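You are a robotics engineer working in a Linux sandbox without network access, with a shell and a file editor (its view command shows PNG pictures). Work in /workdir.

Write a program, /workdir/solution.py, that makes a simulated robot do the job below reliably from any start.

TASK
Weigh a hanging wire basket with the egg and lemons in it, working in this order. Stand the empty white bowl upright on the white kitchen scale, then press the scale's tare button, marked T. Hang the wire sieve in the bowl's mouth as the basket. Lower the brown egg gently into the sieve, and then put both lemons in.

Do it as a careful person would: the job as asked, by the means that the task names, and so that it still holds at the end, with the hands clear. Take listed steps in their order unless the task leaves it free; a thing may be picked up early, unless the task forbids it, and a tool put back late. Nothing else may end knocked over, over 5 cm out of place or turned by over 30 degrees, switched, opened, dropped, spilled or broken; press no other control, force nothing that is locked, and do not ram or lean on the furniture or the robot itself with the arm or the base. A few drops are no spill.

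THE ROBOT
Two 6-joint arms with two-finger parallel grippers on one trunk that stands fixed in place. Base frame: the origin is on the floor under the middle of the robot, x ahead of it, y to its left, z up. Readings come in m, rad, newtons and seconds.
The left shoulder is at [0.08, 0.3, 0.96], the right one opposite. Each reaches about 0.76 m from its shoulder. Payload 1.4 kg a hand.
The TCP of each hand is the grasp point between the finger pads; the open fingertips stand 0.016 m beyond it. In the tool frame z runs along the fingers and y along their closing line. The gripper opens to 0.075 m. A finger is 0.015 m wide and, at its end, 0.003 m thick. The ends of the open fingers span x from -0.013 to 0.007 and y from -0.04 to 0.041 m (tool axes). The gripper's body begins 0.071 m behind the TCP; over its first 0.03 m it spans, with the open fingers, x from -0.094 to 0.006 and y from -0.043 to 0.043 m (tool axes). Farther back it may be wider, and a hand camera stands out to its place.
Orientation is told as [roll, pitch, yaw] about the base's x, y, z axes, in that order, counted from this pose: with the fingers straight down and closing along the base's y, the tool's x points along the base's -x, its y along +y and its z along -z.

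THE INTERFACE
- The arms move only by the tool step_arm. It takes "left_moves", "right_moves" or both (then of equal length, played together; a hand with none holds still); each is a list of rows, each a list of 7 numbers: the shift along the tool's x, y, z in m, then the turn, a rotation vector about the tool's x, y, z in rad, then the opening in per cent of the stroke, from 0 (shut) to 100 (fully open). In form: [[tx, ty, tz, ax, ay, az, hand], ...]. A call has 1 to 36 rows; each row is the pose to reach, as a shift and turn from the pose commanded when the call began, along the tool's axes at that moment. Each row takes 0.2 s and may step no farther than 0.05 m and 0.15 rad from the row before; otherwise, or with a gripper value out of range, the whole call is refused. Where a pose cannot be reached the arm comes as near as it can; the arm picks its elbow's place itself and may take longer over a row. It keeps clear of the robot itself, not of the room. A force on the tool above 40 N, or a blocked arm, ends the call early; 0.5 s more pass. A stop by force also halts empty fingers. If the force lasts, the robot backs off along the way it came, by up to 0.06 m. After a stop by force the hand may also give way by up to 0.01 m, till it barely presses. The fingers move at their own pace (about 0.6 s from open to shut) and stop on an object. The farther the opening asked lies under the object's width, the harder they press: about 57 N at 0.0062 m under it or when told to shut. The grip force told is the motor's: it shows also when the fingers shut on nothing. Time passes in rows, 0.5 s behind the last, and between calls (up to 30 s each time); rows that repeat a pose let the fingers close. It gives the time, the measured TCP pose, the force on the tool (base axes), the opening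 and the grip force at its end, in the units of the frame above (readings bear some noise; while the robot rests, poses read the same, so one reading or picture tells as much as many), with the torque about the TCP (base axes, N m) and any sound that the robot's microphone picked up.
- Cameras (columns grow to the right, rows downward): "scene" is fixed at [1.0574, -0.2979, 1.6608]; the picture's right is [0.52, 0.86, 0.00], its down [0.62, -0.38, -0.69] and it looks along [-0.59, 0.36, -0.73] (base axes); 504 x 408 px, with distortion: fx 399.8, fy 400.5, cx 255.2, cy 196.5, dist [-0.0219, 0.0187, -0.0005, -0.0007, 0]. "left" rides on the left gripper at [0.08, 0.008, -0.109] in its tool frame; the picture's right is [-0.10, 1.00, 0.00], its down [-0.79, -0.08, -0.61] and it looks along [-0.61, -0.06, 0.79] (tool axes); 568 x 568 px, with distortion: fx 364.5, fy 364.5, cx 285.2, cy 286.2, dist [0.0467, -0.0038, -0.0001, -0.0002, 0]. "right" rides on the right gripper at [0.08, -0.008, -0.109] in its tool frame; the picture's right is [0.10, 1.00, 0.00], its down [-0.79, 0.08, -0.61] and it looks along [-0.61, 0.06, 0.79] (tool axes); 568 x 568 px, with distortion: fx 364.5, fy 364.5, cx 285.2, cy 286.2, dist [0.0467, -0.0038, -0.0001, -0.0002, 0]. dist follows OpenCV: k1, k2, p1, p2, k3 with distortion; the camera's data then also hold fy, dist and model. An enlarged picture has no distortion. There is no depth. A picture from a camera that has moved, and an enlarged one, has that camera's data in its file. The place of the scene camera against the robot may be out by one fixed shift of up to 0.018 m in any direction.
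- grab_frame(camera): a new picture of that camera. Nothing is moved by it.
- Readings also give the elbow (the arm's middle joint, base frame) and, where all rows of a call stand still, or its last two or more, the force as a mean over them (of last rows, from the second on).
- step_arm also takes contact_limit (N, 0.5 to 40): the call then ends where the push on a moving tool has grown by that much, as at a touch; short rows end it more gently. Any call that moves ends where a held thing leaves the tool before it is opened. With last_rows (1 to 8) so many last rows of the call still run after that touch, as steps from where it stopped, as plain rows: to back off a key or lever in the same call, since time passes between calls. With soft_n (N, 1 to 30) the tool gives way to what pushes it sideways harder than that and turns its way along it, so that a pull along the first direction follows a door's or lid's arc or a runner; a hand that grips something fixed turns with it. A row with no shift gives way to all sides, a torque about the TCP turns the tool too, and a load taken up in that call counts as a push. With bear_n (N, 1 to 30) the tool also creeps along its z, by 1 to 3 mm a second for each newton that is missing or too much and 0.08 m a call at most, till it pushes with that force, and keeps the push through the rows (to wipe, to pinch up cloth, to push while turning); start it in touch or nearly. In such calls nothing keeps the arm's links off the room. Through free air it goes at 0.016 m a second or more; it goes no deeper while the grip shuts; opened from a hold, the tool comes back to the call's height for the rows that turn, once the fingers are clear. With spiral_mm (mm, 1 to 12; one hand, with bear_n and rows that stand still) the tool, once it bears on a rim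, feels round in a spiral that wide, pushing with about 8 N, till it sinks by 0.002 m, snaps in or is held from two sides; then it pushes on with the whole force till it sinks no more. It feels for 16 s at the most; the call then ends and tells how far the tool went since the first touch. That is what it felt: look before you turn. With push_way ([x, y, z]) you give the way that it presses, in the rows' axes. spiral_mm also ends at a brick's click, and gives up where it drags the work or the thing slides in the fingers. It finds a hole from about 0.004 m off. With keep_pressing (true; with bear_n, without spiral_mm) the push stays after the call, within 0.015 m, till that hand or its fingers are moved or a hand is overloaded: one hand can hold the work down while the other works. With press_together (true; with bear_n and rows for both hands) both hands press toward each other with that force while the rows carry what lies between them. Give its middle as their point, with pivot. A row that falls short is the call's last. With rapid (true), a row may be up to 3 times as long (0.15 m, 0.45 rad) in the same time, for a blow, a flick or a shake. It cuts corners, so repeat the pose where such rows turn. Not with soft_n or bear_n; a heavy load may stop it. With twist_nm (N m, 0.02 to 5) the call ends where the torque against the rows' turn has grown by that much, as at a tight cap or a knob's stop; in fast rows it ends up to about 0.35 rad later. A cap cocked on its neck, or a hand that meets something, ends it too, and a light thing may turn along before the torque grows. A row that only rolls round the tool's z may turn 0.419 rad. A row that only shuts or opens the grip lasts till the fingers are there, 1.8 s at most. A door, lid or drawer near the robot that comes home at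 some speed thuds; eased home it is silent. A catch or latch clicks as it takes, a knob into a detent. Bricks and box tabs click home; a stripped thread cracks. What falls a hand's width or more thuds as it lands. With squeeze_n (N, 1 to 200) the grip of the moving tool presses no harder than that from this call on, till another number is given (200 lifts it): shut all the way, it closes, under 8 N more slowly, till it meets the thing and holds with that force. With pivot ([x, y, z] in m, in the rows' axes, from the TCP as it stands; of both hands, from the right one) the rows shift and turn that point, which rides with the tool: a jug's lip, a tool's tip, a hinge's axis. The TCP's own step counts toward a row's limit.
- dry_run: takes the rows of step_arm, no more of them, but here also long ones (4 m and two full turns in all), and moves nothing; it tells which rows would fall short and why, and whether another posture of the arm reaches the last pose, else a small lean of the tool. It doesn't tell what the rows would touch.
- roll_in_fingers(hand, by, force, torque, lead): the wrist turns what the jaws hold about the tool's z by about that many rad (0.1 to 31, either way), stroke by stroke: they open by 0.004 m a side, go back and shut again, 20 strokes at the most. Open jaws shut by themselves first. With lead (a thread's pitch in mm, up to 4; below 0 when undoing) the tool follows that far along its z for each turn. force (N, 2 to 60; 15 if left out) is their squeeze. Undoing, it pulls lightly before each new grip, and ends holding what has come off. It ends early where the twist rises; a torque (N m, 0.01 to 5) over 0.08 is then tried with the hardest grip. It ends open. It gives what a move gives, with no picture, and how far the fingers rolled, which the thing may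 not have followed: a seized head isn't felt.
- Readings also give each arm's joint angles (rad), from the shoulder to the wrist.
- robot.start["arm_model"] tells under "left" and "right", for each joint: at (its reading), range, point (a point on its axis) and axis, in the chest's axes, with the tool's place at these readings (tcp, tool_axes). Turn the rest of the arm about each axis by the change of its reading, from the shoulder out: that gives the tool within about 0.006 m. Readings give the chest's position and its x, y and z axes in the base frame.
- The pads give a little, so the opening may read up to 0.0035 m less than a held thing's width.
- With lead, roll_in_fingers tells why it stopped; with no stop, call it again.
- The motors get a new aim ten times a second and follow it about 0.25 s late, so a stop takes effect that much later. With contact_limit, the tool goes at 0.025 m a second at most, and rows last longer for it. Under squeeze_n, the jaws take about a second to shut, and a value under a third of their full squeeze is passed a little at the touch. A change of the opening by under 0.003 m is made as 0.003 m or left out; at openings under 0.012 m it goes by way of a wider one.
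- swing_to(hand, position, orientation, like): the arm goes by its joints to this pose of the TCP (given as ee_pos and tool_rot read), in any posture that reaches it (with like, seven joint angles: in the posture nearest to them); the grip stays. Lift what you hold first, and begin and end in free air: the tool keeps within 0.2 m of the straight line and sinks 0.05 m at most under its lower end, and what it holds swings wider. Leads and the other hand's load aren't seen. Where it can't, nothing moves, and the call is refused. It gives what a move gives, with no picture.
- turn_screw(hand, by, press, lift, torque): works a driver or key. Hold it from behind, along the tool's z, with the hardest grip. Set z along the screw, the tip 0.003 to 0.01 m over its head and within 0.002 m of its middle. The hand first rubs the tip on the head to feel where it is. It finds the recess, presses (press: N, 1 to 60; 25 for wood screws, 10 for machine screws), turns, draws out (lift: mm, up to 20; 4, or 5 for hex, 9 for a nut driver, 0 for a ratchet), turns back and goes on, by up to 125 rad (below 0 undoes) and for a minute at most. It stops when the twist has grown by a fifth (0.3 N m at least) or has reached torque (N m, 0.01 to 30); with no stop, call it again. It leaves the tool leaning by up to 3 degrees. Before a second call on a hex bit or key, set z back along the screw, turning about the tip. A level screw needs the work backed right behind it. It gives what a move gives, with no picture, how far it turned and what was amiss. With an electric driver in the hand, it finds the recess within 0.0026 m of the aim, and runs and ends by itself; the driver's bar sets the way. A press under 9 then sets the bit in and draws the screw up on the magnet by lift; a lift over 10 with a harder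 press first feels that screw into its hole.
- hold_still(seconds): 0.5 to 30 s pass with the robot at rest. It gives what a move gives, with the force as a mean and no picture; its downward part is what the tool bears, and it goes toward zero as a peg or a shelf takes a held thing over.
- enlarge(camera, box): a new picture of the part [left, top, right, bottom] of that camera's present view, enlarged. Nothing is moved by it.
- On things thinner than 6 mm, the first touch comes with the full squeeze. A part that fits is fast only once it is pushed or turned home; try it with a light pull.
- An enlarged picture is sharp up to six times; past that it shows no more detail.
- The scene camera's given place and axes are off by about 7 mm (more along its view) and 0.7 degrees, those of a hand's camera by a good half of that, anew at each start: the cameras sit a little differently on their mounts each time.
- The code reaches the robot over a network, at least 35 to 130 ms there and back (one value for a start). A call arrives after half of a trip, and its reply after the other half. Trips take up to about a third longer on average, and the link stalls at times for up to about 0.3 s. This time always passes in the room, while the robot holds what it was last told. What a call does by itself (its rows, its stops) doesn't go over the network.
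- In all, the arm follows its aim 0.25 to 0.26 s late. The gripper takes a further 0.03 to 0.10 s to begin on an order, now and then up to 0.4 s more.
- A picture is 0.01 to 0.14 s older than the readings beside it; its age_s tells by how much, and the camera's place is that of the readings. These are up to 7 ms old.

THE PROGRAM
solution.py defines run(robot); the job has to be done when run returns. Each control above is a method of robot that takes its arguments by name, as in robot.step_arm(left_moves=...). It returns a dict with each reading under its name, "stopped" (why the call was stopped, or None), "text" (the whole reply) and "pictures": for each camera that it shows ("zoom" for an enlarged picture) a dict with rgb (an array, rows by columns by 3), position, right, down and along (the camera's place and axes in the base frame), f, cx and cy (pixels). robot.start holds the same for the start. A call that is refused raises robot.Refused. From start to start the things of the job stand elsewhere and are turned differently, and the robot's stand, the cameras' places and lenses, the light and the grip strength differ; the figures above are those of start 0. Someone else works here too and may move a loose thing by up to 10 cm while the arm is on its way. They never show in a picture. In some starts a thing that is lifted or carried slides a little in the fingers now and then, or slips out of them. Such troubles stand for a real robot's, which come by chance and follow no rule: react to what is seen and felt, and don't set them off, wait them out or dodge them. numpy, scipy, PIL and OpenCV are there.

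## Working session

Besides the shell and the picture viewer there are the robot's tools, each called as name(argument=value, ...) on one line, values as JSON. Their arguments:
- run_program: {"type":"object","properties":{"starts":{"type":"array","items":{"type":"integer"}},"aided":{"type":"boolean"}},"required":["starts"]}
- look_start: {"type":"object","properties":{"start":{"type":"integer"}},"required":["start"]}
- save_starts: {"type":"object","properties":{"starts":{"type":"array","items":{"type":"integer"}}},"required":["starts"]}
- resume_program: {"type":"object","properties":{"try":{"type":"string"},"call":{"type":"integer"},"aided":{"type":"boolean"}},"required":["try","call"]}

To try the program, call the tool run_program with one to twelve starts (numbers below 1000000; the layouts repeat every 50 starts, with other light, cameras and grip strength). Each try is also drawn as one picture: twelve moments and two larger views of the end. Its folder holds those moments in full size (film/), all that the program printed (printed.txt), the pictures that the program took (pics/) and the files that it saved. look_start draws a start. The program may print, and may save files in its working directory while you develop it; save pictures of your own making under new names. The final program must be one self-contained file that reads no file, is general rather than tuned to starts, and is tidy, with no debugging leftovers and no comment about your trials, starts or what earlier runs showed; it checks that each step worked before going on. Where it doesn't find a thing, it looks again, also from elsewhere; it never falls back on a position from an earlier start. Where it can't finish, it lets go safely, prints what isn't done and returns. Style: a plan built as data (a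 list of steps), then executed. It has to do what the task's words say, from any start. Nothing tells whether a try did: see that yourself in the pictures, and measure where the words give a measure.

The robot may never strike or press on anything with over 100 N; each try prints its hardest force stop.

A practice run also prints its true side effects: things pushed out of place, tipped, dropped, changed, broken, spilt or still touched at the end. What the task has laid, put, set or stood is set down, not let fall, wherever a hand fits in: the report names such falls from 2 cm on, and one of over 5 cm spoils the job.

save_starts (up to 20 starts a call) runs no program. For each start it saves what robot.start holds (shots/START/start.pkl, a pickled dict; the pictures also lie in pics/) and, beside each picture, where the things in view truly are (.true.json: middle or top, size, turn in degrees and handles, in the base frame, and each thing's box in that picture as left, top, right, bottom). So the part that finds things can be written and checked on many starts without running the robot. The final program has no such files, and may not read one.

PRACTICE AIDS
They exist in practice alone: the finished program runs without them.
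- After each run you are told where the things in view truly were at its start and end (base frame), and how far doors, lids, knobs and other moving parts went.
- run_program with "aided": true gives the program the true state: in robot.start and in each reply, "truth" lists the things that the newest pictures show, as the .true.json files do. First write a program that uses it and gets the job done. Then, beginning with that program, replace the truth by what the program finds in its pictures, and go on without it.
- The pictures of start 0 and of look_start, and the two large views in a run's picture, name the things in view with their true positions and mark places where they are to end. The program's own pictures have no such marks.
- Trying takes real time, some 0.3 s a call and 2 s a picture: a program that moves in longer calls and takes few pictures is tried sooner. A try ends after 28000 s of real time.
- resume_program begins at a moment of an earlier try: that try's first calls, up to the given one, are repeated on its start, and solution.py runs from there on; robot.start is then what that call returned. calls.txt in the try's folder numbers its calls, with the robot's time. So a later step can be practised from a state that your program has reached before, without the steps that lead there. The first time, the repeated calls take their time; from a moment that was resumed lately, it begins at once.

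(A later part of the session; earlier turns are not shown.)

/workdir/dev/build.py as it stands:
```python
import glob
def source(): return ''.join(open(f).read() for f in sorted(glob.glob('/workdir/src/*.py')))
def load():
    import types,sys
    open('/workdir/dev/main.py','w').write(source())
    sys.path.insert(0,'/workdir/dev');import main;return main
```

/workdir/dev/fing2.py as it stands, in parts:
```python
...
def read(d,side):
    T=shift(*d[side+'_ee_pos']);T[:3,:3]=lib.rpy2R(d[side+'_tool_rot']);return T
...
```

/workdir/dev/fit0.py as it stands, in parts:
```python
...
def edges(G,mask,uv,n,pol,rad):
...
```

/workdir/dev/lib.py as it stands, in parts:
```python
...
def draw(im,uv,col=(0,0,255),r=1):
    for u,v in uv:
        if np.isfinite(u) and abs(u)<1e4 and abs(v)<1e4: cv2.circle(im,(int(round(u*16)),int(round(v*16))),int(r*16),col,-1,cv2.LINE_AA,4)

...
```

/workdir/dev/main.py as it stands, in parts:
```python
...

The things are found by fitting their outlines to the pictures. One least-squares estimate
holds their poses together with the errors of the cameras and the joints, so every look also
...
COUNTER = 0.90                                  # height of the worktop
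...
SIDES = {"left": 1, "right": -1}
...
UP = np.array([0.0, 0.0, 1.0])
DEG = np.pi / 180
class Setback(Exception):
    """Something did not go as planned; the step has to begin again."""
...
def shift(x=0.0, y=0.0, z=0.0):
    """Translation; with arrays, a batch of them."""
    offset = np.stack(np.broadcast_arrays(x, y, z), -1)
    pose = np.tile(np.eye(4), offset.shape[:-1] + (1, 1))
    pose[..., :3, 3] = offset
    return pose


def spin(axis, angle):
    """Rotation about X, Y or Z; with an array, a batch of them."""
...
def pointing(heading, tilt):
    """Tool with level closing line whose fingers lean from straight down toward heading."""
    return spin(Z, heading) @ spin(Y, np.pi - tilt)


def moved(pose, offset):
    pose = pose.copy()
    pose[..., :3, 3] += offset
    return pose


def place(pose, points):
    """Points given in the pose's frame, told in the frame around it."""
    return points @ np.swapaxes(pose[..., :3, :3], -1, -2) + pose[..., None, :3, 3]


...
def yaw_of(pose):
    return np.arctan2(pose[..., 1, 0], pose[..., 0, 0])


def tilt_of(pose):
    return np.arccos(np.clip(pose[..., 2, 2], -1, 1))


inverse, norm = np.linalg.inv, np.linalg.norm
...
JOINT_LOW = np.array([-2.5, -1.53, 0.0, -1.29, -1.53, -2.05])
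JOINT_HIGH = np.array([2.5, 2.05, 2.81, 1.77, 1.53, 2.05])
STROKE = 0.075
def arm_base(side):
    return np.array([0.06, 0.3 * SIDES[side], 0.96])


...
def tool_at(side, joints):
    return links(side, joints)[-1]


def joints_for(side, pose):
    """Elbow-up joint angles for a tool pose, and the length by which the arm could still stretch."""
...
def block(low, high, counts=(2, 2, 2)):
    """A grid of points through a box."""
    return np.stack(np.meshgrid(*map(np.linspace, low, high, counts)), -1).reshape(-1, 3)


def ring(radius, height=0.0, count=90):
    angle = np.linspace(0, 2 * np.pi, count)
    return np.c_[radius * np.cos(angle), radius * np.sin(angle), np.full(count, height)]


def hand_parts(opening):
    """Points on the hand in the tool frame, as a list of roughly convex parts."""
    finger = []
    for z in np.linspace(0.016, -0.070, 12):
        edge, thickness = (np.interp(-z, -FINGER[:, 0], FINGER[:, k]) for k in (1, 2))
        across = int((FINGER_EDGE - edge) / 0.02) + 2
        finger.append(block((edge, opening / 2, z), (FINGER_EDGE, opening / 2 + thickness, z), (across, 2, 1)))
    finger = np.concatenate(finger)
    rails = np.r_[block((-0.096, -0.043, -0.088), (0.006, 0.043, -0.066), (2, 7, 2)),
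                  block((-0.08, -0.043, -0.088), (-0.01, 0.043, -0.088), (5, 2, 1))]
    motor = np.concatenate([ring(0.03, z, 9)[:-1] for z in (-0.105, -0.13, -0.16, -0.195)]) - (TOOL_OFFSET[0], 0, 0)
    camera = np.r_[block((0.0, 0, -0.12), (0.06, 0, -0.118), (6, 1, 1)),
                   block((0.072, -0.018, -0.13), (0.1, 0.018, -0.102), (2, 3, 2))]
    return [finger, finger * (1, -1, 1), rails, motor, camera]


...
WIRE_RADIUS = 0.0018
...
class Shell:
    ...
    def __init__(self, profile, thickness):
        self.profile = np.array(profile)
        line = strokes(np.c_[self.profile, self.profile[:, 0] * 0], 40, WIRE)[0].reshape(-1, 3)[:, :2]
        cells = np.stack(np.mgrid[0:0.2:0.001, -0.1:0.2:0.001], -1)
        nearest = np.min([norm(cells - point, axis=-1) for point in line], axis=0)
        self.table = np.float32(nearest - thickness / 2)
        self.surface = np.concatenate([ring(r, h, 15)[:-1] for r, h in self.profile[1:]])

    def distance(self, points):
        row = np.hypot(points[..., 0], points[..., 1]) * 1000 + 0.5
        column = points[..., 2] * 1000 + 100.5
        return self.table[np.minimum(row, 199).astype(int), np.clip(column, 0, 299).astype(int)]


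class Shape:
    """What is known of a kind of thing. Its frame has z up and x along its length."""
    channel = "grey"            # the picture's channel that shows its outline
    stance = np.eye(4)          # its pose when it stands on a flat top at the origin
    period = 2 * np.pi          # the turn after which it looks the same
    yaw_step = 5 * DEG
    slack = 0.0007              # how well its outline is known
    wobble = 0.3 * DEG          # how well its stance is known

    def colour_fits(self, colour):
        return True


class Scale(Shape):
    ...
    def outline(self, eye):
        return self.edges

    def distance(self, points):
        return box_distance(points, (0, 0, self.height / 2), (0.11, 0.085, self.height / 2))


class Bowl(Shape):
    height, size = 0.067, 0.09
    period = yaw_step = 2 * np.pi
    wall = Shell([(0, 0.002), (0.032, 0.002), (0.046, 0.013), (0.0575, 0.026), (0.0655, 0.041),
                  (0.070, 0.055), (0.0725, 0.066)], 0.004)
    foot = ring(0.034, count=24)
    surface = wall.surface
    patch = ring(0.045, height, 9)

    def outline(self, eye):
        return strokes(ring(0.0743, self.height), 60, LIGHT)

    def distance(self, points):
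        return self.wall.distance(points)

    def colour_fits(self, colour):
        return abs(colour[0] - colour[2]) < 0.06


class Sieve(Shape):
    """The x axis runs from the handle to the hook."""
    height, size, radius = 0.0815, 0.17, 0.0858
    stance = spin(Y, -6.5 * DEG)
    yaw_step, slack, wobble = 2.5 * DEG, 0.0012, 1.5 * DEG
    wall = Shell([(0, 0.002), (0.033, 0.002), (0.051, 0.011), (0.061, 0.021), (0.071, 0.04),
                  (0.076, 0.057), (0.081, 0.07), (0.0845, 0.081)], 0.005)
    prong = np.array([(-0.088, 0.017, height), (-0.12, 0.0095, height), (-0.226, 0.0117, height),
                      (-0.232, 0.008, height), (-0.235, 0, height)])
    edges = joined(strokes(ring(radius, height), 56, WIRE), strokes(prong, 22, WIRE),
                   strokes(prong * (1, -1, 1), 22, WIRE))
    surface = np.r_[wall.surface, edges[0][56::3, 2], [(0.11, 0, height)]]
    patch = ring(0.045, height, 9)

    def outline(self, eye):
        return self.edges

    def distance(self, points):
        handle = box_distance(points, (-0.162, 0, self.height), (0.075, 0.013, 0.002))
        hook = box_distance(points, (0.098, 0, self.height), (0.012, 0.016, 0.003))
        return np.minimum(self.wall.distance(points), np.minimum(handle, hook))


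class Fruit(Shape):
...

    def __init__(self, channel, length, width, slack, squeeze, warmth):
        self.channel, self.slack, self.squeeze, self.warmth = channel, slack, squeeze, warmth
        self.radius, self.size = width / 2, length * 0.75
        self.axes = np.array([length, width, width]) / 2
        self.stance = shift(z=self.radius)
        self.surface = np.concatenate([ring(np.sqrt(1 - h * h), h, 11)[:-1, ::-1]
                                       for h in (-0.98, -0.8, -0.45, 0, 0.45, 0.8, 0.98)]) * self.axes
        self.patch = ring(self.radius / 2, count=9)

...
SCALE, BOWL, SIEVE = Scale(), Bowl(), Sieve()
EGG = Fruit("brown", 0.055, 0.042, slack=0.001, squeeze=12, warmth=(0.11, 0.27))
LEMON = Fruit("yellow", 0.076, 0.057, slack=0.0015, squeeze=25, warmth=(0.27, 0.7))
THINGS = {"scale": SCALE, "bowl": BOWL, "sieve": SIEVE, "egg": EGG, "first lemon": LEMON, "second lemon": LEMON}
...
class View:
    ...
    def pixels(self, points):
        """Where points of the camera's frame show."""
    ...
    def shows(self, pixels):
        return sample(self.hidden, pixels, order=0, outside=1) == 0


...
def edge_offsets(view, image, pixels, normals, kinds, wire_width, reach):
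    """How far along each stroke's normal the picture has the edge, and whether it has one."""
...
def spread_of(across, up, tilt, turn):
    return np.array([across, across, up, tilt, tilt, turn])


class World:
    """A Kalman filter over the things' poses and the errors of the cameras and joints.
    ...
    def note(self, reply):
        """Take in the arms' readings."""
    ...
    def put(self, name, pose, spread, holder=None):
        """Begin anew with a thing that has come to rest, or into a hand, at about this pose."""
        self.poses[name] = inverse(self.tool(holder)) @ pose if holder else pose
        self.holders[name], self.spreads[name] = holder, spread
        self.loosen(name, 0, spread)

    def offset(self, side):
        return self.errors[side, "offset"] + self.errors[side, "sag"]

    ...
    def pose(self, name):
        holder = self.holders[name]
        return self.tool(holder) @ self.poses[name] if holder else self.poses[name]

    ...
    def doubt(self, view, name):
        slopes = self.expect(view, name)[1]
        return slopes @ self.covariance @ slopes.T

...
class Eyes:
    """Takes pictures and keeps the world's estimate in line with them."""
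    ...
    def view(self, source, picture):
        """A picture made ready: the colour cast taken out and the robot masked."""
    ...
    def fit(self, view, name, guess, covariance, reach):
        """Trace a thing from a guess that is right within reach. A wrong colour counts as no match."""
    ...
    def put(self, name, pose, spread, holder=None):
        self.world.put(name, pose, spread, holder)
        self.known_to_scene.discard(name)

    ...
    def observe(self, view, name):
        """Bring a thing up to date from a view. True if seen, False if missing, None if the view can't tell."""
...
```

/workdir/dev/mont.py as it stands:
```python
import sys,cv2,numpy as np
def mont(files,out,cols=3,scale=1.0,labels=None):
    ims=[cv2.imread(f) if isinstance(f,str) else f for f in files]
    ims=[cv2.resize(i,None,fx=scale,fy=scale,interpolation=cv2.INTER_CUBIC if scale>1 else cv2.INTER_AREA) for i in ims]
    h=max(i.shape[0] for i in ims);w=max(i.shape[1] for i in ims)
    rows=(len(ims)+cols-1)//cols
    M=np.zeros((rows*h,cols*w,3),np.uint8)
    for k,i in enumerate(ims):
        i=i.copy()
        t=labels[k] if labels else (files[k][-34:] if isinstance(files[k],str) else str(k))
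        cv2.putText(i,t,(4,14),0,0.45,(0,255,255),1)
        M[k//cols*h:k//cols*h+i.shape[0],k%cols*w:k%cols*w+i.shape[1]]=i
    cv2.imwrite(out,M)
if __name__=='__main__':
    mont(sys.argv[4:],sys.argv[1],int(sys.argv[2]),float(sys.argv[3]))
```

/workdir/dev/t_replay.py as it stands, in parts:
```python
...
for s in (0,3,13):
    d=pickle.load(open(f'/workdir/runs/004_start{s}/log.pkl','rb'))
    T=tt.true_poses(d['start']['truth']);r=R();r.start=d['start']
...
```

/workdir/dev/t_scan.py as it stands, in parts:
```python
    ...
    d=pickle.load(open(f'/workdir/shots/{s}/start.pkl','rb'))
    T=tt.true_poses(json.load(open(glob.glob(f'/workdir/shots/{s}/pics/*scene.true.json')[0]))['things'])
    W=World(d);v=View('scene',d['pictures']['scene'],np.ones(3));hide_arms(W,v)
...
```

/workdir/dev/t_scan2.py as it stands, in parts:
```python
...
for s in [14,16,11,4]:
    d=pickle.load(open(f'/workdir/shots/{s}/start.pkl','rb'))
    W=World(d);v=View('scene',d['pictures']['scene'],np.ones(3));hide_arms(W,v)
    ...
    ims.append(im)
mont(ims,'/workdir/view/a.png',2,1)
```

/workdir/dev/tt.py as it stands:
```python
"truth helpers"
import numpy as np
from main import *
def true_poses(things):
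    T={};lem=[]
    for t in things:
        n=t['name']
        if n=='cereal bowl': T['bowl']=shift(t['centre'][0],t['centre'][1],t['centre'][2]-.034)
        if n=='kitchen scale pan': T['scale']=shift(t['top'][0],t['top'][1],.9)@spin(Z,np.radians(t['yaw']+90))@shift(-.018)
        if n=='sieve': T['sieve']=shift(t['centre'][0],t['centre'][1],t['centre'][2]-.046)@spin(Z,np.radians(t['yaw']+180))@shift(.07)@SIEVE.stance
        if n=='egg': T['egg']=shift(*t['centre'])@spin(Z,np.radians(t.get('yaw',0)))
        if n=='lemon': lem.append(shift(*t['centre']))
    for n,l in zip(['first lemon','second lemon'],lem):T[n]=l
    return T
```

```bash
cd /workdir/dev; cat > t_sv.py <<'E'
import build;M=build.load()
from main import *
import pickle,lib,json,time,glob,tt,sys
from mont import mont
np.set_printoptions(suppress=True,linewidth=170,precision=1)
class R:pass
def overlay(sg,shape,crop=True,k=2,size=None):
    v=sg.view;pts,kinds=shape.outline(inverse(sg.relative)[:3,3]);P=place(sg.relative,pts);px=v.pixels(P)
    al=px[:,-1]-px[:,0];n=al[:,::-1]*(-1,1)/(norm(al,axis=1,keepdims=True)+1e-9)
    off,f=edge_offsets(v,v.channels[shape.channel],px,n,kinds,WIRE_RADIUS*v.picture['f']/P[:,2,2],4)[:2]
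    im=lib.bgr(v.picture['rgb']);im=cv2.resize(im,None,fx=k,fy=k,interpolation=cv2.INTER_CUBIC)
    lib.draw(im,(px[:,2]+.5)*k-.5,(0,0,255),1.1);lib.draw(im,((px[:,2]+off[:,None]*n)[f]+.5)*k-.5,(0,255,0),.9)
    ok=v.shows(px[:,2]);lo=np.maximum(px[ok,2].min(0)-15,0).astype(int)*k;hi=(px[ok,2].max(0)+15).astype(int)*k
    return im[lo[1]:hi[1],lo[0]:hi[0]]
if __name__=='__main__':
  ims=[];lab=[]
  for s,ks in ((0,[3,9]),(13,[3,12])):
    d=pickle.load(open(f'/workdir/runs/004_start{s}/log.pkl','rb'))
    T=tt.true_poses(d['start']['truth']);r=R();r.start=d['start']
    W=World(r.start);E=Eyes(r,W)
    E.view('scene',r.start['pictures']['scene'])
    for n in T:
        if n!='egg':W.put(n,T[n],spread_of(.001,.0007,.02,.02))
    for k in ks:
        w=d['views'][k];W.note(w['r']);side=w['side'];v=E.view(side,w['pic'])
        E.observe(v,'scale')
        sg=E.fit(v,'sieve',W.pose('sieve'),W.doubt(v,'sieve')+np.eye(6)*.003**2,.01)
        ims.append(overlay(sg,SIEVE));lab.append(f'{s} {k} {sg.match:.2f}')
  mont(ims,'/workdir/view/a.png',2,1,lab)
E
python3 t_sv.py
```

```text
(no output)
```

View /workdir/view/a.png

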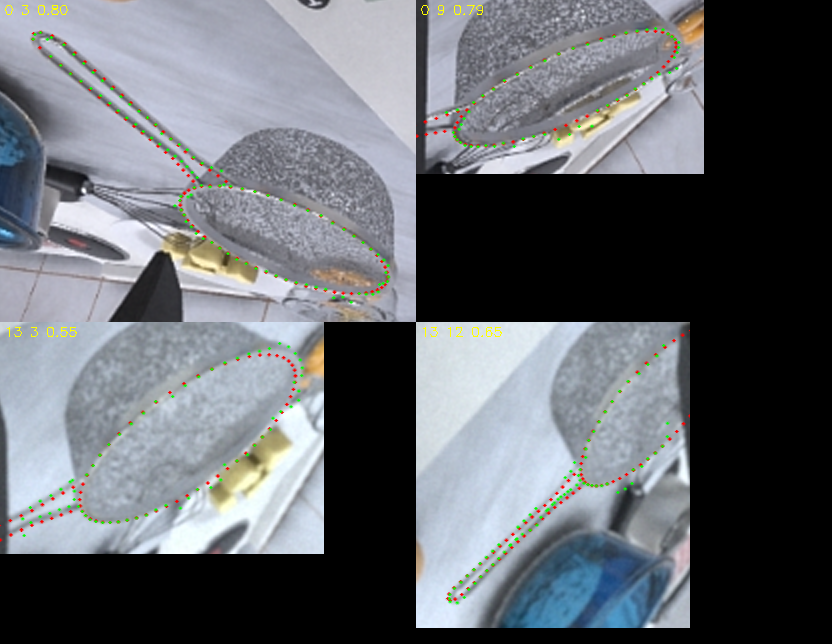

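```bash
cd /workdir; python3 - <<'E'
p='/workdir/src/b_shapes.py';s=open(p).read()
s=s.replace('''        self.surface = np.concatenate([ring(r, h, 15)[:-1] for r, h in self.profile[1:]])
''','''        self.body = balls(np.concatenate([ring(r, h, 19)[:-1] for r, h in self.profile[1:]]), thickness / 2)
''')
s=s.replace('''    foot = ring(0.034, count=24)
    surface = wall.surface
''','''    body = wall.body
''')
s=s.replace('''    surface = np.r_[wall.surface, edges[0][56::3, 2], [(0.11, 0, height)]]
''','''    body = np.r_[wall.body, balls(edges[0][56::3, 2], 0.002), balls([(0.1, 0, height)], 0.012)]
''')
old=s[s.index("        self.surface = np.concatenate([ring(np.sqrt(1 - h * h)"):s.index("        self.patch = ring(self.radius / 2")]
s=s.replace(old,'''        self.body = np.array([(along * length, 0, 0, thick * width) for along, thick in
                              ((-0.45, 0.12), (-0.2, 0.4), (0, 0.5), (0.2, 0.4), (0.45, 0.12))])
''')
s=s.replace('''    yaw_step = 5 * DEG
    slack''','''    yaw_step = 5 * DEG
    turn = 1.0                  # how far it may be turned when it is first seen
    slack''')
s=s.replace('''    period = yaw_step = 2 * np.pi
''','''    yaw_step, turn = 2 * np.pi, 0.01
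''')
s=s.replace("def __init__(self, channel, length, width, slack, squeeze, warmth):\n        self.channel, self.slack, self.squeeze, self.warmth = channel, slack, squeeze, warmth","def __init__(self, channel, length, width, slack, warmth):\n        self.channel, self.slack, self.warmth = channel, slack, warmth")
s=s.replace(" squeeze=12,","").replace(" squeeze=25,","")
open(p,'w').write(s)
p='/workdir/src/a_geometry.py';s=open(p).read()
s=s.replace('''def hand_parts(opening):''','''def balls(points, radius):
    """Rows of x, y, z and radius: the form in which a body is tested for clearance."""
    return np.c_[points, np.full(len(points), radius)]


def hand_parts(opening):''')
s=s.replace('''    camera = np.r_[block((0.0, 0, -0.12), (0.06, 0, -0.118), (6, 1, 1)),
                   block((0.072, -0.018, -0.13), (0.1, 0.018, -0.102), (2, 3, 2))]
    return [finger, finger * (1, -1, 1), rails, motor, camera]
''','''    stalk = block((0.0, 0, -0.12), (0.07, 0, -0.118), (9, 1, 1))
    camera = block((0.072, -0.018, -0.13), (0.1, 0.018, -0.102), (3, 3, 3))
    return [finger, finger * (1, -1, 1), rails, motor, stalk, camera]


def hand_body(opening):
    return np.concatenate(list(map(balls, hand_parts(opening), (0, 0, 0.002, 0.004, 0.006, 0))))
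''')
open(p,'w').write(s)
E
cat > src/f_planner.py <<'E'


# ---------------------------------------------------------------- planning

FAULT = 1000                                    # the cost of a pose that is out of reach or collides
CLUTTER = COUNTER + 0.13                        # other things may stand this high, away from the known ones


def lack(value, wanted, unit):
    """The cost of a value that falls short."""
    return (np.maximum(wanted - value, 0) / unit) ** 2


def best_of(cost, ranges, rounds=16, count=160, first=None):
    """The values within ranges that cost least, and their cost, by differential evolution."""
    random, (low, high) = np.random.default_rng(0), np.transpose(ranges)
    trials = random.uniform(low, high, (5 * count, len(low)))
    if first is not None:
        trials[0] = first
    kept, costs = trials[:0], np.zeros(0)
    for _ in range(rounds):
        kept, costs = np.r_[kept, trials], np.r_[costs, cost(*trials.T)]
        order = np.argsort(costs)[:count // 8]
        kept, costs = kept[order], costs[order]
        one, two, three = kept[random.integers(len(kept), size=(3, count))]
        jitter = random.normal(size=one.shape) * (high - low) * random.choice((0.003, 0.02, 0.1), (count, 1))
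        trials = np.clip(one + 0.6 * (two - three) + jitter * (random.random(one.shape) < 0.5), low, high)
    return kept[0], costs[0]


def between(start, end, share):
    """A pose part of the way from one to another nearby."""
    pose = start + share * (end - start)
    pose[..., :3, :3] /= norm(pose[..., :3, :3], axis=-2, keepdims=True)
    return pose


def heading_to(side, point):
    return np.arctan2(*(point - arm_base(side))[1::-1])


def drawn_back(tool, length):
    return tool @ shift(z=-length)


class Room:
    """The obstacles as they stand now, as one arm has to mind them."""

    def __init__(self, world, side):
        self.side, self.offset = side, world.offset(side)
        self.poses = {name: world.pose(name) for name in world.poses if not world.holders[name]}

    def clearance(self, pose, body, without=()):
        """How far a body at each of these poses is from the worktop and the things."""
        points, radii = place(np.float32(pose), np.float32(body[:, :3])), np.float32(body[:, 3])
        nearest = np.full(points.shape[:-1], np.inf, np.float32)
        apart = nearest.copy()
        for name, thing in self.poses.items():
            local = place(np.float32(inverse(thing)), points)
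            aside = np.hypot(local[..., 0], local[..., 1])
            apart = np.minimum(apart, aside - THINGS[name].size / 3)
            close = aside < THINGS[name].size * 1.4 + 0.05
            if name not in without:
                nearest[close] = np.minimum(nearest[close], THINGS[name].distance(local[close]))
        ground = np.interp(apart, (0.15, 0.19), (COUNTER, CLUTTER))
        return (np.minimum(nearest, points[..., 2] - ground) - radii).min(-1)

    def crowding(self, pose, body, wanted=0.012, without=()):
        clear = self.clearance(pose, body, without)
        return lack(clear, wanted, 0.004) + FAULT * (clear < 0.0015) * (1 - 50 * clear)

    def strain(self, pose):
        """The cost of reaching these tool poses."""
        joints, stretch = joints_for(self.side, pose)
        joints = joints - self.offset
        spare = np.minimum(joints - JOINT_LOW, JOINT_HIGH - joints)[..., (0, 1, 3, 4, 5)].min(-1)
        beyond = np.maximum(0.005 - stretch, 0) * 50 + np.maximum(0.04 - spare, 0) * 5
        return lack(stretch, 0.025, 0.01) + lack(spare, 0.2, 0.1) + FAULT * (beyond > 0) * (1 + beyond)

    def path(self, start, end, hand, load=None):
        """Joint angles on a way that arches over whatever is between. A load is (pose in the tool, shape)."""
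        share = np.linspace(0, 1, 41)[:, None]
        arch, skew = np.sin(np.pi * share), np.sin(2 * np.pi * share)

        def ways(*bends):
            bends = np.transpose(bends)[..., None, :]
            return start + share * (end - start) + arch * bends[..., :6] + skew * bends[..., 6:]

        def clearances(tools):
            clear = self.clearance(tools, hand)
            return np.minimum(clear, self.clearance(tools @ load[0], load[1].body)) if load else clear

        ends = clearances(tool_at(self.side, np.array([start, end]))) - 0.001
        wanted = np.minimum(np.minimum(ends[0] + 0.1 * share, ends[1] + 0.1 * (1 - share)), 0.03)[2:-2:2, 0]

        def cost(*bends):
            joints = ways(*bends)[..., 2:-2:2, :]
            tools = tool_at(self.side, joints)
            clear = clearances(tools)
            total = lack(clear, wanted, 0.005) + FAULT * (clear < np.minimum(wanted, 0.004))
            total += lack(np.minimum(joints - JOINT_LOW, JOINT_HIGH - joints).min(-1), 0.05, 0.01)
            total += lack(joints[..., 2], 0.3, 0.05) + lack(tools[..., 0, 3], 0.2, 0.02)
            if load and not isinstance(load[1], Fruit):
                total += lack(-tilt_of(tools @ load[0]), -12 * DEG, 4 * DEG)
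            return total.sum(-1) + 10 * np.square(bends).sum(0)

        bends = np.zeros(12)
        if cost(*bends) > 0.5:
            bends, price = best_of(cost, [(-0.7, 0.7)] * 6 + [(-0.2, 0.2)] * 6, 14, 64, first=bends)
            if price > FAULT:
                raise Setback("no free way for the arm")
        return ways(*bends)

    def viewpoint(self, point, roll):
        """A tool pose, high above everything, from which the hand's camera looks down on a point."""
        hand = hand_body(STROKE)

        def tool(turn, tilt, far):
            aim = pointing(heading_to(self.side, point) + turn, tilt) @ spin(Z, roll)
            return shift(*point) @ aim @ shift(0.3 * far - 0.08, 0, 0.11 - far)

        def cost(turn, tilt, far):
            pose = tool(turn, tilt, far)
            lowest = place(pose, hand[:, :3])[..., 2].min(-1)
            return (self.strain(pose) + self.crowding(pose, hand, 0.04) + lack(lowest, CLUTTER + 0.02, 0.005)
                    + (far / 0.2) ** 2 + 2 * tilt ** 2 + 4 * turn ** 2)

        return tool(*best_of(cost, [(-0.6, 0.6), (0, 1.3), (0.22, 0.5)], 8, 80)[0])


class Handling:
    """How a kind of thing is gripped, and how it is brought onto its support.

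    grasp and delivery turn batches of values, taken from their ranges, into tool poses and a cost.
    """
    hover, rise = 0.07, 0.03

    def taking(self, room, name, values):
        pose = room.poses[name]
        grasp, cost = self.grasp(pose, *values)
        hand, hover = hand_body(self.opening), drawn_back(grasp, self.hover)
        cost = cost + room.strain(grasp) + room.strain(hover) + room.strain(moved(grasp, self.rise * UP))
        cost += room.crowding(grasp, hand, 0.008) + room.crowding(drawn_back(grasp, 0.02), hand, 0.008)
        return grasp, cost + room.crowding(hover, hand)

    def giving(self, room, name, held, values):
        over, down, cost = self.delivery(room, name, held, *values)
        hand = hand_body(self.released(name))
        cost = cost + room.strain(over) + room.strain(down)
        for tool in (over, between(over, down, 0.5), down):
            cost += room.crowding(tool, hand, without=[name])
        return over, down, cost

    def plan_grasp(self, room, name, near=None):
        """The best grasp from which the thing can also be set down, and its cost."""
        count = len(self.grasp_ranges)

        def cost(*values):
            grasp, total = self.taking(room, name, values[:count])
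            if near is not None:
                total += norm(grasp - near, axis=(-1, -2))
            if len(values) > count:
                total += self.giving(room, name, inverse(grasp) @ room.poses[name], values[count:])[2]
            return total

        values, price = best_of(cost, self.grasp_ranges + self.delivery_ranges * self.keeps_stance)
        grasp = self.grasp(room.poses[name], *values[:count])[0]
        if not self.keeps_stance and near is None and price < FAULT:
            price += self.plan_delivery(room, name, inverse(grasp) @ room.poses[name], 8)[2]
        return grasp, price

    def plan_delivery(self, room, name, held, rounds=24):
        """The tool's poses over the support and at the set-down, and their cost."""
        values = best_of(lambda *values: self.giving(room, name, held, values)[2], self.delivery_ranges, rounds)[0]
        return self.giving(room, name, held, values)


class BowlHandling(Handling):
    """The bowl is pinched by its rim and stood on the scale's pan."""
    support, keeps_stance = "scale", True
    opening, squeeze, widths = 0.044, 200, (0.0008, 0.012)
    grasp_ranges = [(-np.pi, np.pi), (-0.3, 1.1), (-1, 1)]
    delivery_ranges = [(-np.pi, np.pi), (-0.025, 0.025), (-0.025, 0.025)]

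    def released(self, name):
        return 0.03

    def seat(self, poses):
        return poses["scale"] @ SCALE.pan

    def grasp(self, pose, around, tilt, way):
        wall = pose @ spin(Z, around) @ shift(0.0698, 0, 0.054) @ spin(Y, 14 * DEG)
        return wall @ pointing(np.sign(way) * np.pi / 2, tilt), 2 * tilt ** 2

    def delivery(self, room, name, held, turn, x, y):
        goal = self.seat(room.poses) @ shift(x, y) @ spin(Z, turn)
        down = goal @ inverse(held)
        cost = (x ** 2 + y ** 2) / 0.008 ** 2 + room.crowding(moved(goal, 0.005 * UP), BOWL.body, without=[name, "scale"])
        return moved(down, 0.02 * UP), down, cost


class SieveHandling(Handling):
    """The sieve is pinched across its handle and hung in the bowl's mouth."""
    support, keeps_stance = "bowl", True
    opening, squeeze, widths = 0.065, 200, (0.012, 0.034)
    grasp_ranges = [(-0.19, -0.13), (0.0, 1.0)]
    delivery_ranges = [(-np.pi, np.pi)]
    hanging = 0.027                             # the height of its bottom over the bowl's foot

    def released(self, name):
        return 0.05

    def seat(self, poses):
        return moved(poses["bowl"], self.hanging * UP)

    def grasp(self, pose, along, tilt):
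        grasp = pose @ shift(along, 0, SIEVE.height) @ pointing(0, tilt) @ shift(0.004, 0, 0.002)
        return grasp, ((along + 0.14) / 0.02) ** 2 + (tilt - 0.5) ** 2 * 4

    def delivery(self, room, name, held, turn):
        goal = shift(*self.seat(room.poses)[:3, 3]) @ spin(Z, turn)
        down = goal @ inverse(held)
        cost = 6 * turn ** 2
        for other, pose in room.poses.items():
            if isinstance(THINGS[other], Fruit):
                above = shift(*pose[:2, 3], self.seat(room.poses)[2, 3] + SIEVE.height)
                cost = cost + lack(SIEVE.distance((inverse(goal) @ above)[..., :3, 3]), 0.08, 0.02)
        return moved(down, 0.06 * UP), down, cost


class FruitHandling(Handling):
    """An egg or a lemon is gripped across its width and let go as low in the basket as it can get."""
    support, keeps_stance = "sieve", False
    opening = STROKE
    grasp_ranges = [(-1, 1), (-0.3, 0.3), (-0.7, 0.7), (-0.9, 1.1), (-0.003, 0.008)]
    delivery_ranges = [(-0.05, 0.05), (-0.05, 0.05), (0.022, 0.12), (-0.7, 0.7), (0.1, 1.25), (-0.8, 0.8),
                       (-0.01, 0.07), (-0.1, 0.45)]

    def __init__(self, shape, squeeze):
        self.shape, self.squeeze = shape, squeeze
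        self.widths = (2 * shape.radius - 0.011, 2 * shape.radius + 0.009)

    def released(self, name):
        return 2 * self.shape.radius + 0.008

    def seat(self, poses):
        return poses["sieve"] @ shift(z=self.shape.radius + 0.012)

    def grasp(self, pose, way, skew, bank, tilt, depth):
        axis = shift(*pose[:3, 3]) @ spin(Z, yaw_of(pose) + np.pi * (way < 0) + skew)
        grasp = axis @ spin(X, bank) @ pointing(0, tilt) @ shift(0.005 - 0.3 * depth, 0, -depth)
        return grasp, (skew / 0.1) ** 2 + (bank / 0.3) ** 2 + (tilt - 0.4) ** 2 + ((depth + 0.003) / 0.008) ** 2

    def delivery(self, room, name, held, x, y, z, turn, tilt, roll, back, more_tilt):
        sieve = room.poses["sieve"]
        heading = heading_to(room.side, sieve[:3, 3]) + turn
        middle, grip = (sieve @ shift(x, y, z))[..., :3, 3], spin(Z, roll) @ shift(*-held[:3, 3])
        down = moved(pointing(heading, tilt) @ grip, middle)
        high = np.maximum(sieve[2, 3] + SIEVE.height + self.shape.size + 0.005 - middle[..., 2], 0.03)
        way = np.stack([-back * np.cos(heading), -back * np.sin(heading), high], -1)
        over = moved(pointing(heading, tilt + more_tilt) @ grip, middle + way)
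        cost = z / 0.002 + 2 * more_tilt ** 2 + roll ** 2
        for share, wanted in ((0, 0.015), (0.25, 0.012), (0.5, 0.008), (0.75, 0.004), (1, 0.002)):
            clear = room.clearance(between(over, down, share) @ held, self.shape.body, [name])
            cost = cost + lack(clear, wanted, wanted / 3)
        return over, down, cost


HANDLING = {"bowl": BowlHandling(), "sieve": SieveHandling(), "egg": FruitHandling(EGG, squeeze=12),
            "first lemon": FruitHandling(LEMON, squeeze=25), "second lemon": FruitHandling(LEMON, squeeze=25)}
E
cd dev; sed -i "s/spin(Z,np.radians(t.get('yaw',0)))/spin(Z,np.radians(t.get('yaw',0)+90))/" tt.py
python3 - <<'E'
p='/workdir/dev/tt.py';s=open(p).read()
s=s.replace("if n=='lemon': lem.append(shift(*t['centre']))","""if n=='lemon':
            yaw=0
            if 'corners' in t:
                c=np.array(t['corners']);d=max([c[2]-c[0],c[3]-c[1]],key=norm);yaw=np.arctan2(d[1],d[0])
            lem.append(shift(*t['centre'])@spin(Z,yaw))""")
open(p,'w').write(s)
E
cat > t_plan.py <<'E'
import build;M=build.load()
from main import *
import pickle,lib,json,time,glob,tt,sys
np.set_printoptions(suppress=True,linewidth=170,precision=3)
for s in map(int,sys.argv[1:]):
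    d=pickle.load(open(f'/workdir/shots/{s}/start.pkl','rb'))
    T=tt.true_poses(json.load(open(glob.glob(f'/workdir/shots/{s}/pics/*scene.true.json')[0]))['things'])
    if len(T)<6: print(s,'incomplete');continue
    W=World(d)
    for n in T:W.put(n,T[n],np.ones(6)*.001)
    print('start',s,'scale',T['scale'][:2,3])
    for n,h in HANDLING.items():
        t=time.time();P={side:h.plan_grasp(Room(W,side),n) for side in SIDES};side=min(P,key=lambda k:P[k][1]);g=P[side][0];t1=time.time()-t
        held=inverse(g)@W.pose(n);W.holders[n]=side;room=Room(W,side)
        t=time.time();over,down,c=h.plan_delivery(room,n,held);t2=time.time()-t
        goal=down@held;t=time.time()
        try: q=room.path(joints_for(side,moved(g,h.rise*UP))[0],joints_for(side,over)[0],hand_body(.03),(held,THINGS[n]));zz=(tool_at(side,q)@held)[:,2,3].max()
        except Setback as e: zz=-1
        t3=time.time()-t
        W.holders[n]=None;W.poses[n]=goal
        sup=W.pose(h.support)
        print(f"  {n:13s}{side:6s} cost {P['left'][1]:.0f}/{P['right'][1]:.0f} deliv {c:.1f} tilt {180-np.degrees(tilt_of(g)):.0f}->{180-np.degrees(tilt_of(down)):.0f} rel",(goal-sup)[:3,3],f"yaw {np.degrees(yaw_of(goal)):.0f} stretch {joints_for(side,over)[1]:.3f} {joints_for(side,down)[1]:.3f} clr {room.clearance(down,hand_body(h.released(n))):.4f} top {zz:.3f} t {t1:.1f} {t2:.1f} {t3:.1f}",flush=True)
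E
export OMP_NUM_THREADS=1; (python3 t_plan.py 0 1 2 3 5 > /tmp/a.txt 2>&1 &  python3 t_plan.py 7 8 9 10 11 > /tmp/b.txt 2>&1; wait); cat /tmp/a.txt /tmp/b.txt
```

```text
start 0 scale [0.56 0.01]
  bowl         left   cost 1/1215 deliv 0.0 tilt 34->34 rel [0.018 0.    0.018] yaw -32 stretch 0.024 0.035 clr 0.0328 top 1.006 t 3.5 1.4 2.1
  sieve        right  cost 3400/0 deliv 0.1 tilt 47->41 rel [0.    0.    0.027] yaw 5 stretch 0.025 0.064 clr 0.0329 top 1.005 t 3.2 0.8 0.0
  egg          right  cost 25/19 deliv 16.1 tilt 11->47 rel [0.015 0.005 0.03 ] yaw 31 stretch 0.029 0.022 clr 0.0082 top 1.073 t 3.6 1.5 2.3
  first lemon  left   cost 38/45 deliv 34.2 tilt 16->42 rel [-0.022 -0.     0.066] yaw -25 stretch 0.031 0.025 clr 0.0074 top 1.101 t 3.9 1.8 2.3
  second lemon left   cost 52/13132 deliv 50.9 tilt 18->56 rel [0.041 0.013 0.098] yaw 163 stretch 0.029 0.022 clr 0.0066 top 1.089 t 2.0 2.0 2.2
start 1 scale [0.51 0.01]
  bowl         left   cost 0/2 deliv 0.0 tilt 14->14 rel [ 0.018 -0.     0.018] yaw -9 stretch 0.028 0.039 clr 0.0341 top 0.963 t 3.6 1.3 2.2
  sieve        right  cost 1111/0 deliv 0.0 tilt 42->36 rel [0.    0.    0.027] yaw 3 stretch 0.025 0.066 clr 0.0521 top 1.005 t 3.3 0.8 0.0
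  egg          right  cost 19/17 deliv 15.3 tilt 7->36 rel [0.001 0.001 0.029] yaw 37 stretch 0.047 0.026 clr 0.0085 top 1.084 t 3.7 1.6 2.4
  first lemon  right  cost 37/37 deliv 34.8 tilt 36->38 rel [-0.033  0.001  0.068] yaw -141 stretch 0.034 0.025 clr 0.0093 top 1.093 t 3.9 1.9 2.5
  second lemon left   cost 43/48 deliv 42.2 tilt 19->56 rel [ 0.039 -0.     0.081] yaw 158 stretch 0.024 0.066 clr 0.0067 top 1.088 t 3.5 2.1 0.0
start 2 scale [ 0.56 -0.04]
  bowl         left   cost 1/2 deliv 0.0 tilt 41->41 rel [0.018 0.    0.018] yaw -3 stretch 0.024 0.034 clr 0.0333 top 0.971 t 3.6 1.4 2.1
  sieve        right  cost 11123/0 deliv 0.0 tilt 41->35 rel [0.    0.    0.027] yaw 3 stretch 0.025 0.065 clr 0.0303 top 1.005 t 3.1 0.9 0.0
  egg          right  cost 39/17 deliv 15.4 tilt 10->43 rel [0.01  0.006 0.03 ] yaw 33 stretch 0.054 0.028 clr 0.0095 top 1.074 t 3.7 1.6 2.3
  first lemon  left   cost 40/42 deliv 37.2 tilt 18->48 rel [-0.021  0.002  0.071] yaw -27 stretch 0.088 0.022 clr 0.0074 top 1.109 t 4.0 1.8 2.4
  second lemon left   cost 53/63 deliv 52.2 tilt 16->62 rel [0.047 0.039 0.104] yaw 139 stretch 0.054 0.025 clr 0.0097 top 1.088 t 3.1 1.8 1.9
start 3 scale [0.61 0.01]
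  bowl         left   cost 1/5093 deliv 0.0 tilt 46->46 rel [0.018 0.    0.018] yaw 10 stretch 0.024 0.033 clr 0.0337 top 0.995 t 3.6 1.5 2.1
  sieve        right  cost 7321/1 deliv 0.8 tilt 48->42 rel [0.    0.    0.027] yaw 19 stretch 0.025 0.063 clr 0.0630 top 1.005 t 3.4 1.0 0.0
  egg          right  cost 1393/26 deliv 21.6 tilt 34->55 rel [ 0.027 -0.003  0.028] yaw 45 stretch 0.042 0.013 clr 0.0025 top 1.090 t 2.7 1.7 2.6
  first lemon  left   cost 38/43 deliv 35.0 tilt 44->54 rel [-0.008 -0.009  0.067] yaw -27 stretch 0.061 0.019 clr 0.0080 top 1.116 t 4.1 1.8 2.5
  second lemon left   cost 52/1355 deliv 51.4 tilt 19->63 rel [0.037 0.047 0.102] yaw -33 stretch 0.062 0.026 clr 0.0089 top 1.089 t 2.9 2.2 2.5
start 5 scale [ 0.61 -0.04]
  bowl         left   cost 2/2 deliv 0.0 tilt 52->52 rel [0.017 0.    0.018] yaw 21 stretch 0.024 0.032 clr 0.0345 top 0.964 t 3.4 1.2 1.9
  sieve        right  cost 13892/0 deliv 0.0 tilt 48->41 rel [0.    0.    0.027] yaw 4 stretch 0.025 0.063 clr 0.0239 top 1.005 t 3.2 0.8 0.0
  egg          right  cost 1357/21 deliv 17.9 tilt 17->50 rel [0.018 0.001 0.03 ] yaw 31 stretch 0.031 0.015 clr 0.0063 top 1.081 t 2.9 1.6 2.3
  first lemon  left   cost 40/44 deliv 39.0 tilt 21->69 rel [ 0.006 -0.028  0.075] yaw -41 stretch 0.042 0.021 clr 0.0078 top 1.128 t 3.6 2.0 2.3
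  second lemon left   cost 46/2602 deliv 43.7 tilt 19->58 rel [-0.017  0.03   0.084] yaw 129 stretch 0.031 0.024 clr 0.0066 top 1.089 t 1.8 2.1 1.9
start 7 scale [0.61 0.01]
  bowl         left   cost 1/5260 deliv 0.0 tilt 46->46 rel [0.018 0.    0.018] yaw -25 stretch 0.025 0.034 clr 0.0338 top 0.989 t 3.5 1.2 2.1
  sieve        right  cost 7319/0 deliv 0.1 tilt 53->46 rel [0.    0.    0.027] yaw 7 stretch 0.024 0.062 clr 0.0631 top 1.005 t 3.2 1.0 0.0
  egg          right  cost 1244/27 deliv 22.4 tilt 17->56 rel [0.018 0.01  0.03 ] yaw 28 stretch 0.052 0.014 clr 0.0023 top 1.092 t 3.1 1.5 2.3
  first lemon  left   cost 39/43 deliv 36.5 tilt 21->64 rel [ 0.009 -0.029  0.07 ] yaw 136 stretch 0.049 0.023 clr 0.0074 top 1.111 t 3.8 1.8 2.4
  second lemon left   cost 46/3804 deliv 41.9 tilt 18->50 rel [-0.023  0.025  0.082] yaw 144 stretch 0.038 0.022 clr 0.0088 top 1.089 t 2.5 1.9 2.6
start 8 scale [ 0.56 -0.04]
  bowl         left   cost 1/2 deliv 0.0 tilt 41->41 rel [0.018 0.    0.018] yaw -15 stretch 0.024 0.034 clr 0.0333 top 0.955 t 3.5 1.4 2.2
  sieve        right  cost 11123/0 deliv 0.0 tilt 41->35 rel [0.    0.    0.027] yaw 2 stretch 0.025 0.065 clr 0.0473 top 1.005 t 3.3 0.9 0.0
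  egg          right  cost 39/17 deliv 15.4 tilt 10->43 rel [0.007 0.007 0.03 ] yaw 42 stretch 0.040 0.026 clr 0.0091 top 1.080 t 3.7 1.6 2.3
  first lemon  right  cost 38/37 deliv 32.4 tilt 21->39 rel [-0.007 -0.03   0.062] yaw 42 stretch 0.028 0.022 clr 0.0081 top 1.111 t 3.9 1.8 2.5
  second lemon left   cost 44/1211 deliv 41.5 tilt 18->48 rel [-0.005  0.035  0.08 ] yaw -58 stretch 0.025 0.022 clr 0.0072 top 1.089 t 1.9 1.9 2.0
start 9 scale [ 0.61 -0.09]
  bowl         left   cost 2/2 deliv 0.0 tilt 59->59 rel [0.017 0.    0.018] yaw -38 stretch 0.024 0.031 clr 0.0266 top 0.947 t 3.4 1.4 2.1
  sieve        right  cost 20761/1 deliv 0.7 tilt 40->33 rel [0.    0.    0.027] yaw 19 stretch 0.025 0.065 clr 0.0635 top 1.005 t 3.2 1.0 0.0
  egg          right  cost 3216/24 deliv 18.6 tilt 25->49 rel [0.015 0.013 0.035] yaw 149 stretch 0.027 0.024 clr 0.0084 top 1.073 t 2.9 1.6 2.4
  first lemon  right  cost 44/40 deliv 37.2 tilt 47->47 rel [-0.004 -0.027  0.073] yaw -152 stretch 0.036 0.024 clr 0.0091 top 1.104 t 3.8 1.7 2.4
  second lemon left   cost 46/4380 deliv 45.5 tilt 18->61 rel [-0.029  0.026  0.087] yaw 138 stretch 0.062 0.023 clr 0.0066 top 1.088 t 1.7 1.8 1.6
start 10 scale [ 0.51 -0.04]
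  bowl         left   cost 0/1 deliv 0.0 tilt 28->28 rel [0.018 0.    0.018] yaw -10 stretch 0.024 0.035 clr 0.0327 top 0.957 t 3.2 1.3 1.9
  sieve        right  cost 9101/0 deliv 0.0 tilt 39->32 rel [0.    0.    0.027] yaw 1 stretch 0.037 0.080 clr 0.0263 top 1.005 t 3.1 0.8 0.0
  egg          right  cost 24/16 deliv 15.3 tilt 6->30 rel [-0.003 -0.002  0.029] yaw 32 stretch 0.026 0.025 clr 0.0085 top 1.090 t 3.4 1.6 2.3
  first lemon  left   cost 38/42 deliv 36.7 tilt 15->38 rel [-0.019  0.023  0.072] yaw 147 stretch 0.026 0.022 clr 0.0092 top 1.093 t 3.0 1.8 2.0
  second lemon left   cost 48/6475 deliv 42.2 tilt 18->50 rel [ 0.021 -0.038  0.08 ] yaw 92 stretch 0.030 0.022 clr 0.0074 top 1.088 t 2.1 2.1 2.1
start 11 scale [ 0.51 -0.04]
  bowl         left   cost 0/1 deliv 0.0 tilt 28->28 rel [0.018 0.    0.018] yaw -47 stretch 0.024 0.035 clr 0.0327 top 0.995 t 3.7 1.5 2.3
  sieve        right  cost 9100/0 deliv 0.0 tilt 39->32 rel [0.    0.    0.027] yaw 1 stretch 0.037 0.080 clr 0.0477 top 1.005 t 3.2 0.9 0.0
  egg          right  cost 24/17 deliv 15.3 tilt 6->33 rel [0.005 0.002 0.029] yaw 48 stretch 0.034 0.026 clr 0.0085 top 1.084 t 3.8 1.6 2.4
  first lemon  right  cost 38/36 deliv 32.8 tilt 17->29 rel [-0.03  -0.012  0.065] yaw 20 stretch 0.025 0.025 clr 0.0110 top 1.093 t 3.9 1.8 2.6
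  second lemon right  cost 48/46 deliv 36.8 tilt 29->48 rel [ 0.046 -0.002  0.071] yaw -136 stretch 0.080 0.023 clr 0.0085 top 1.088 t 3.0 2.1 2.5
```

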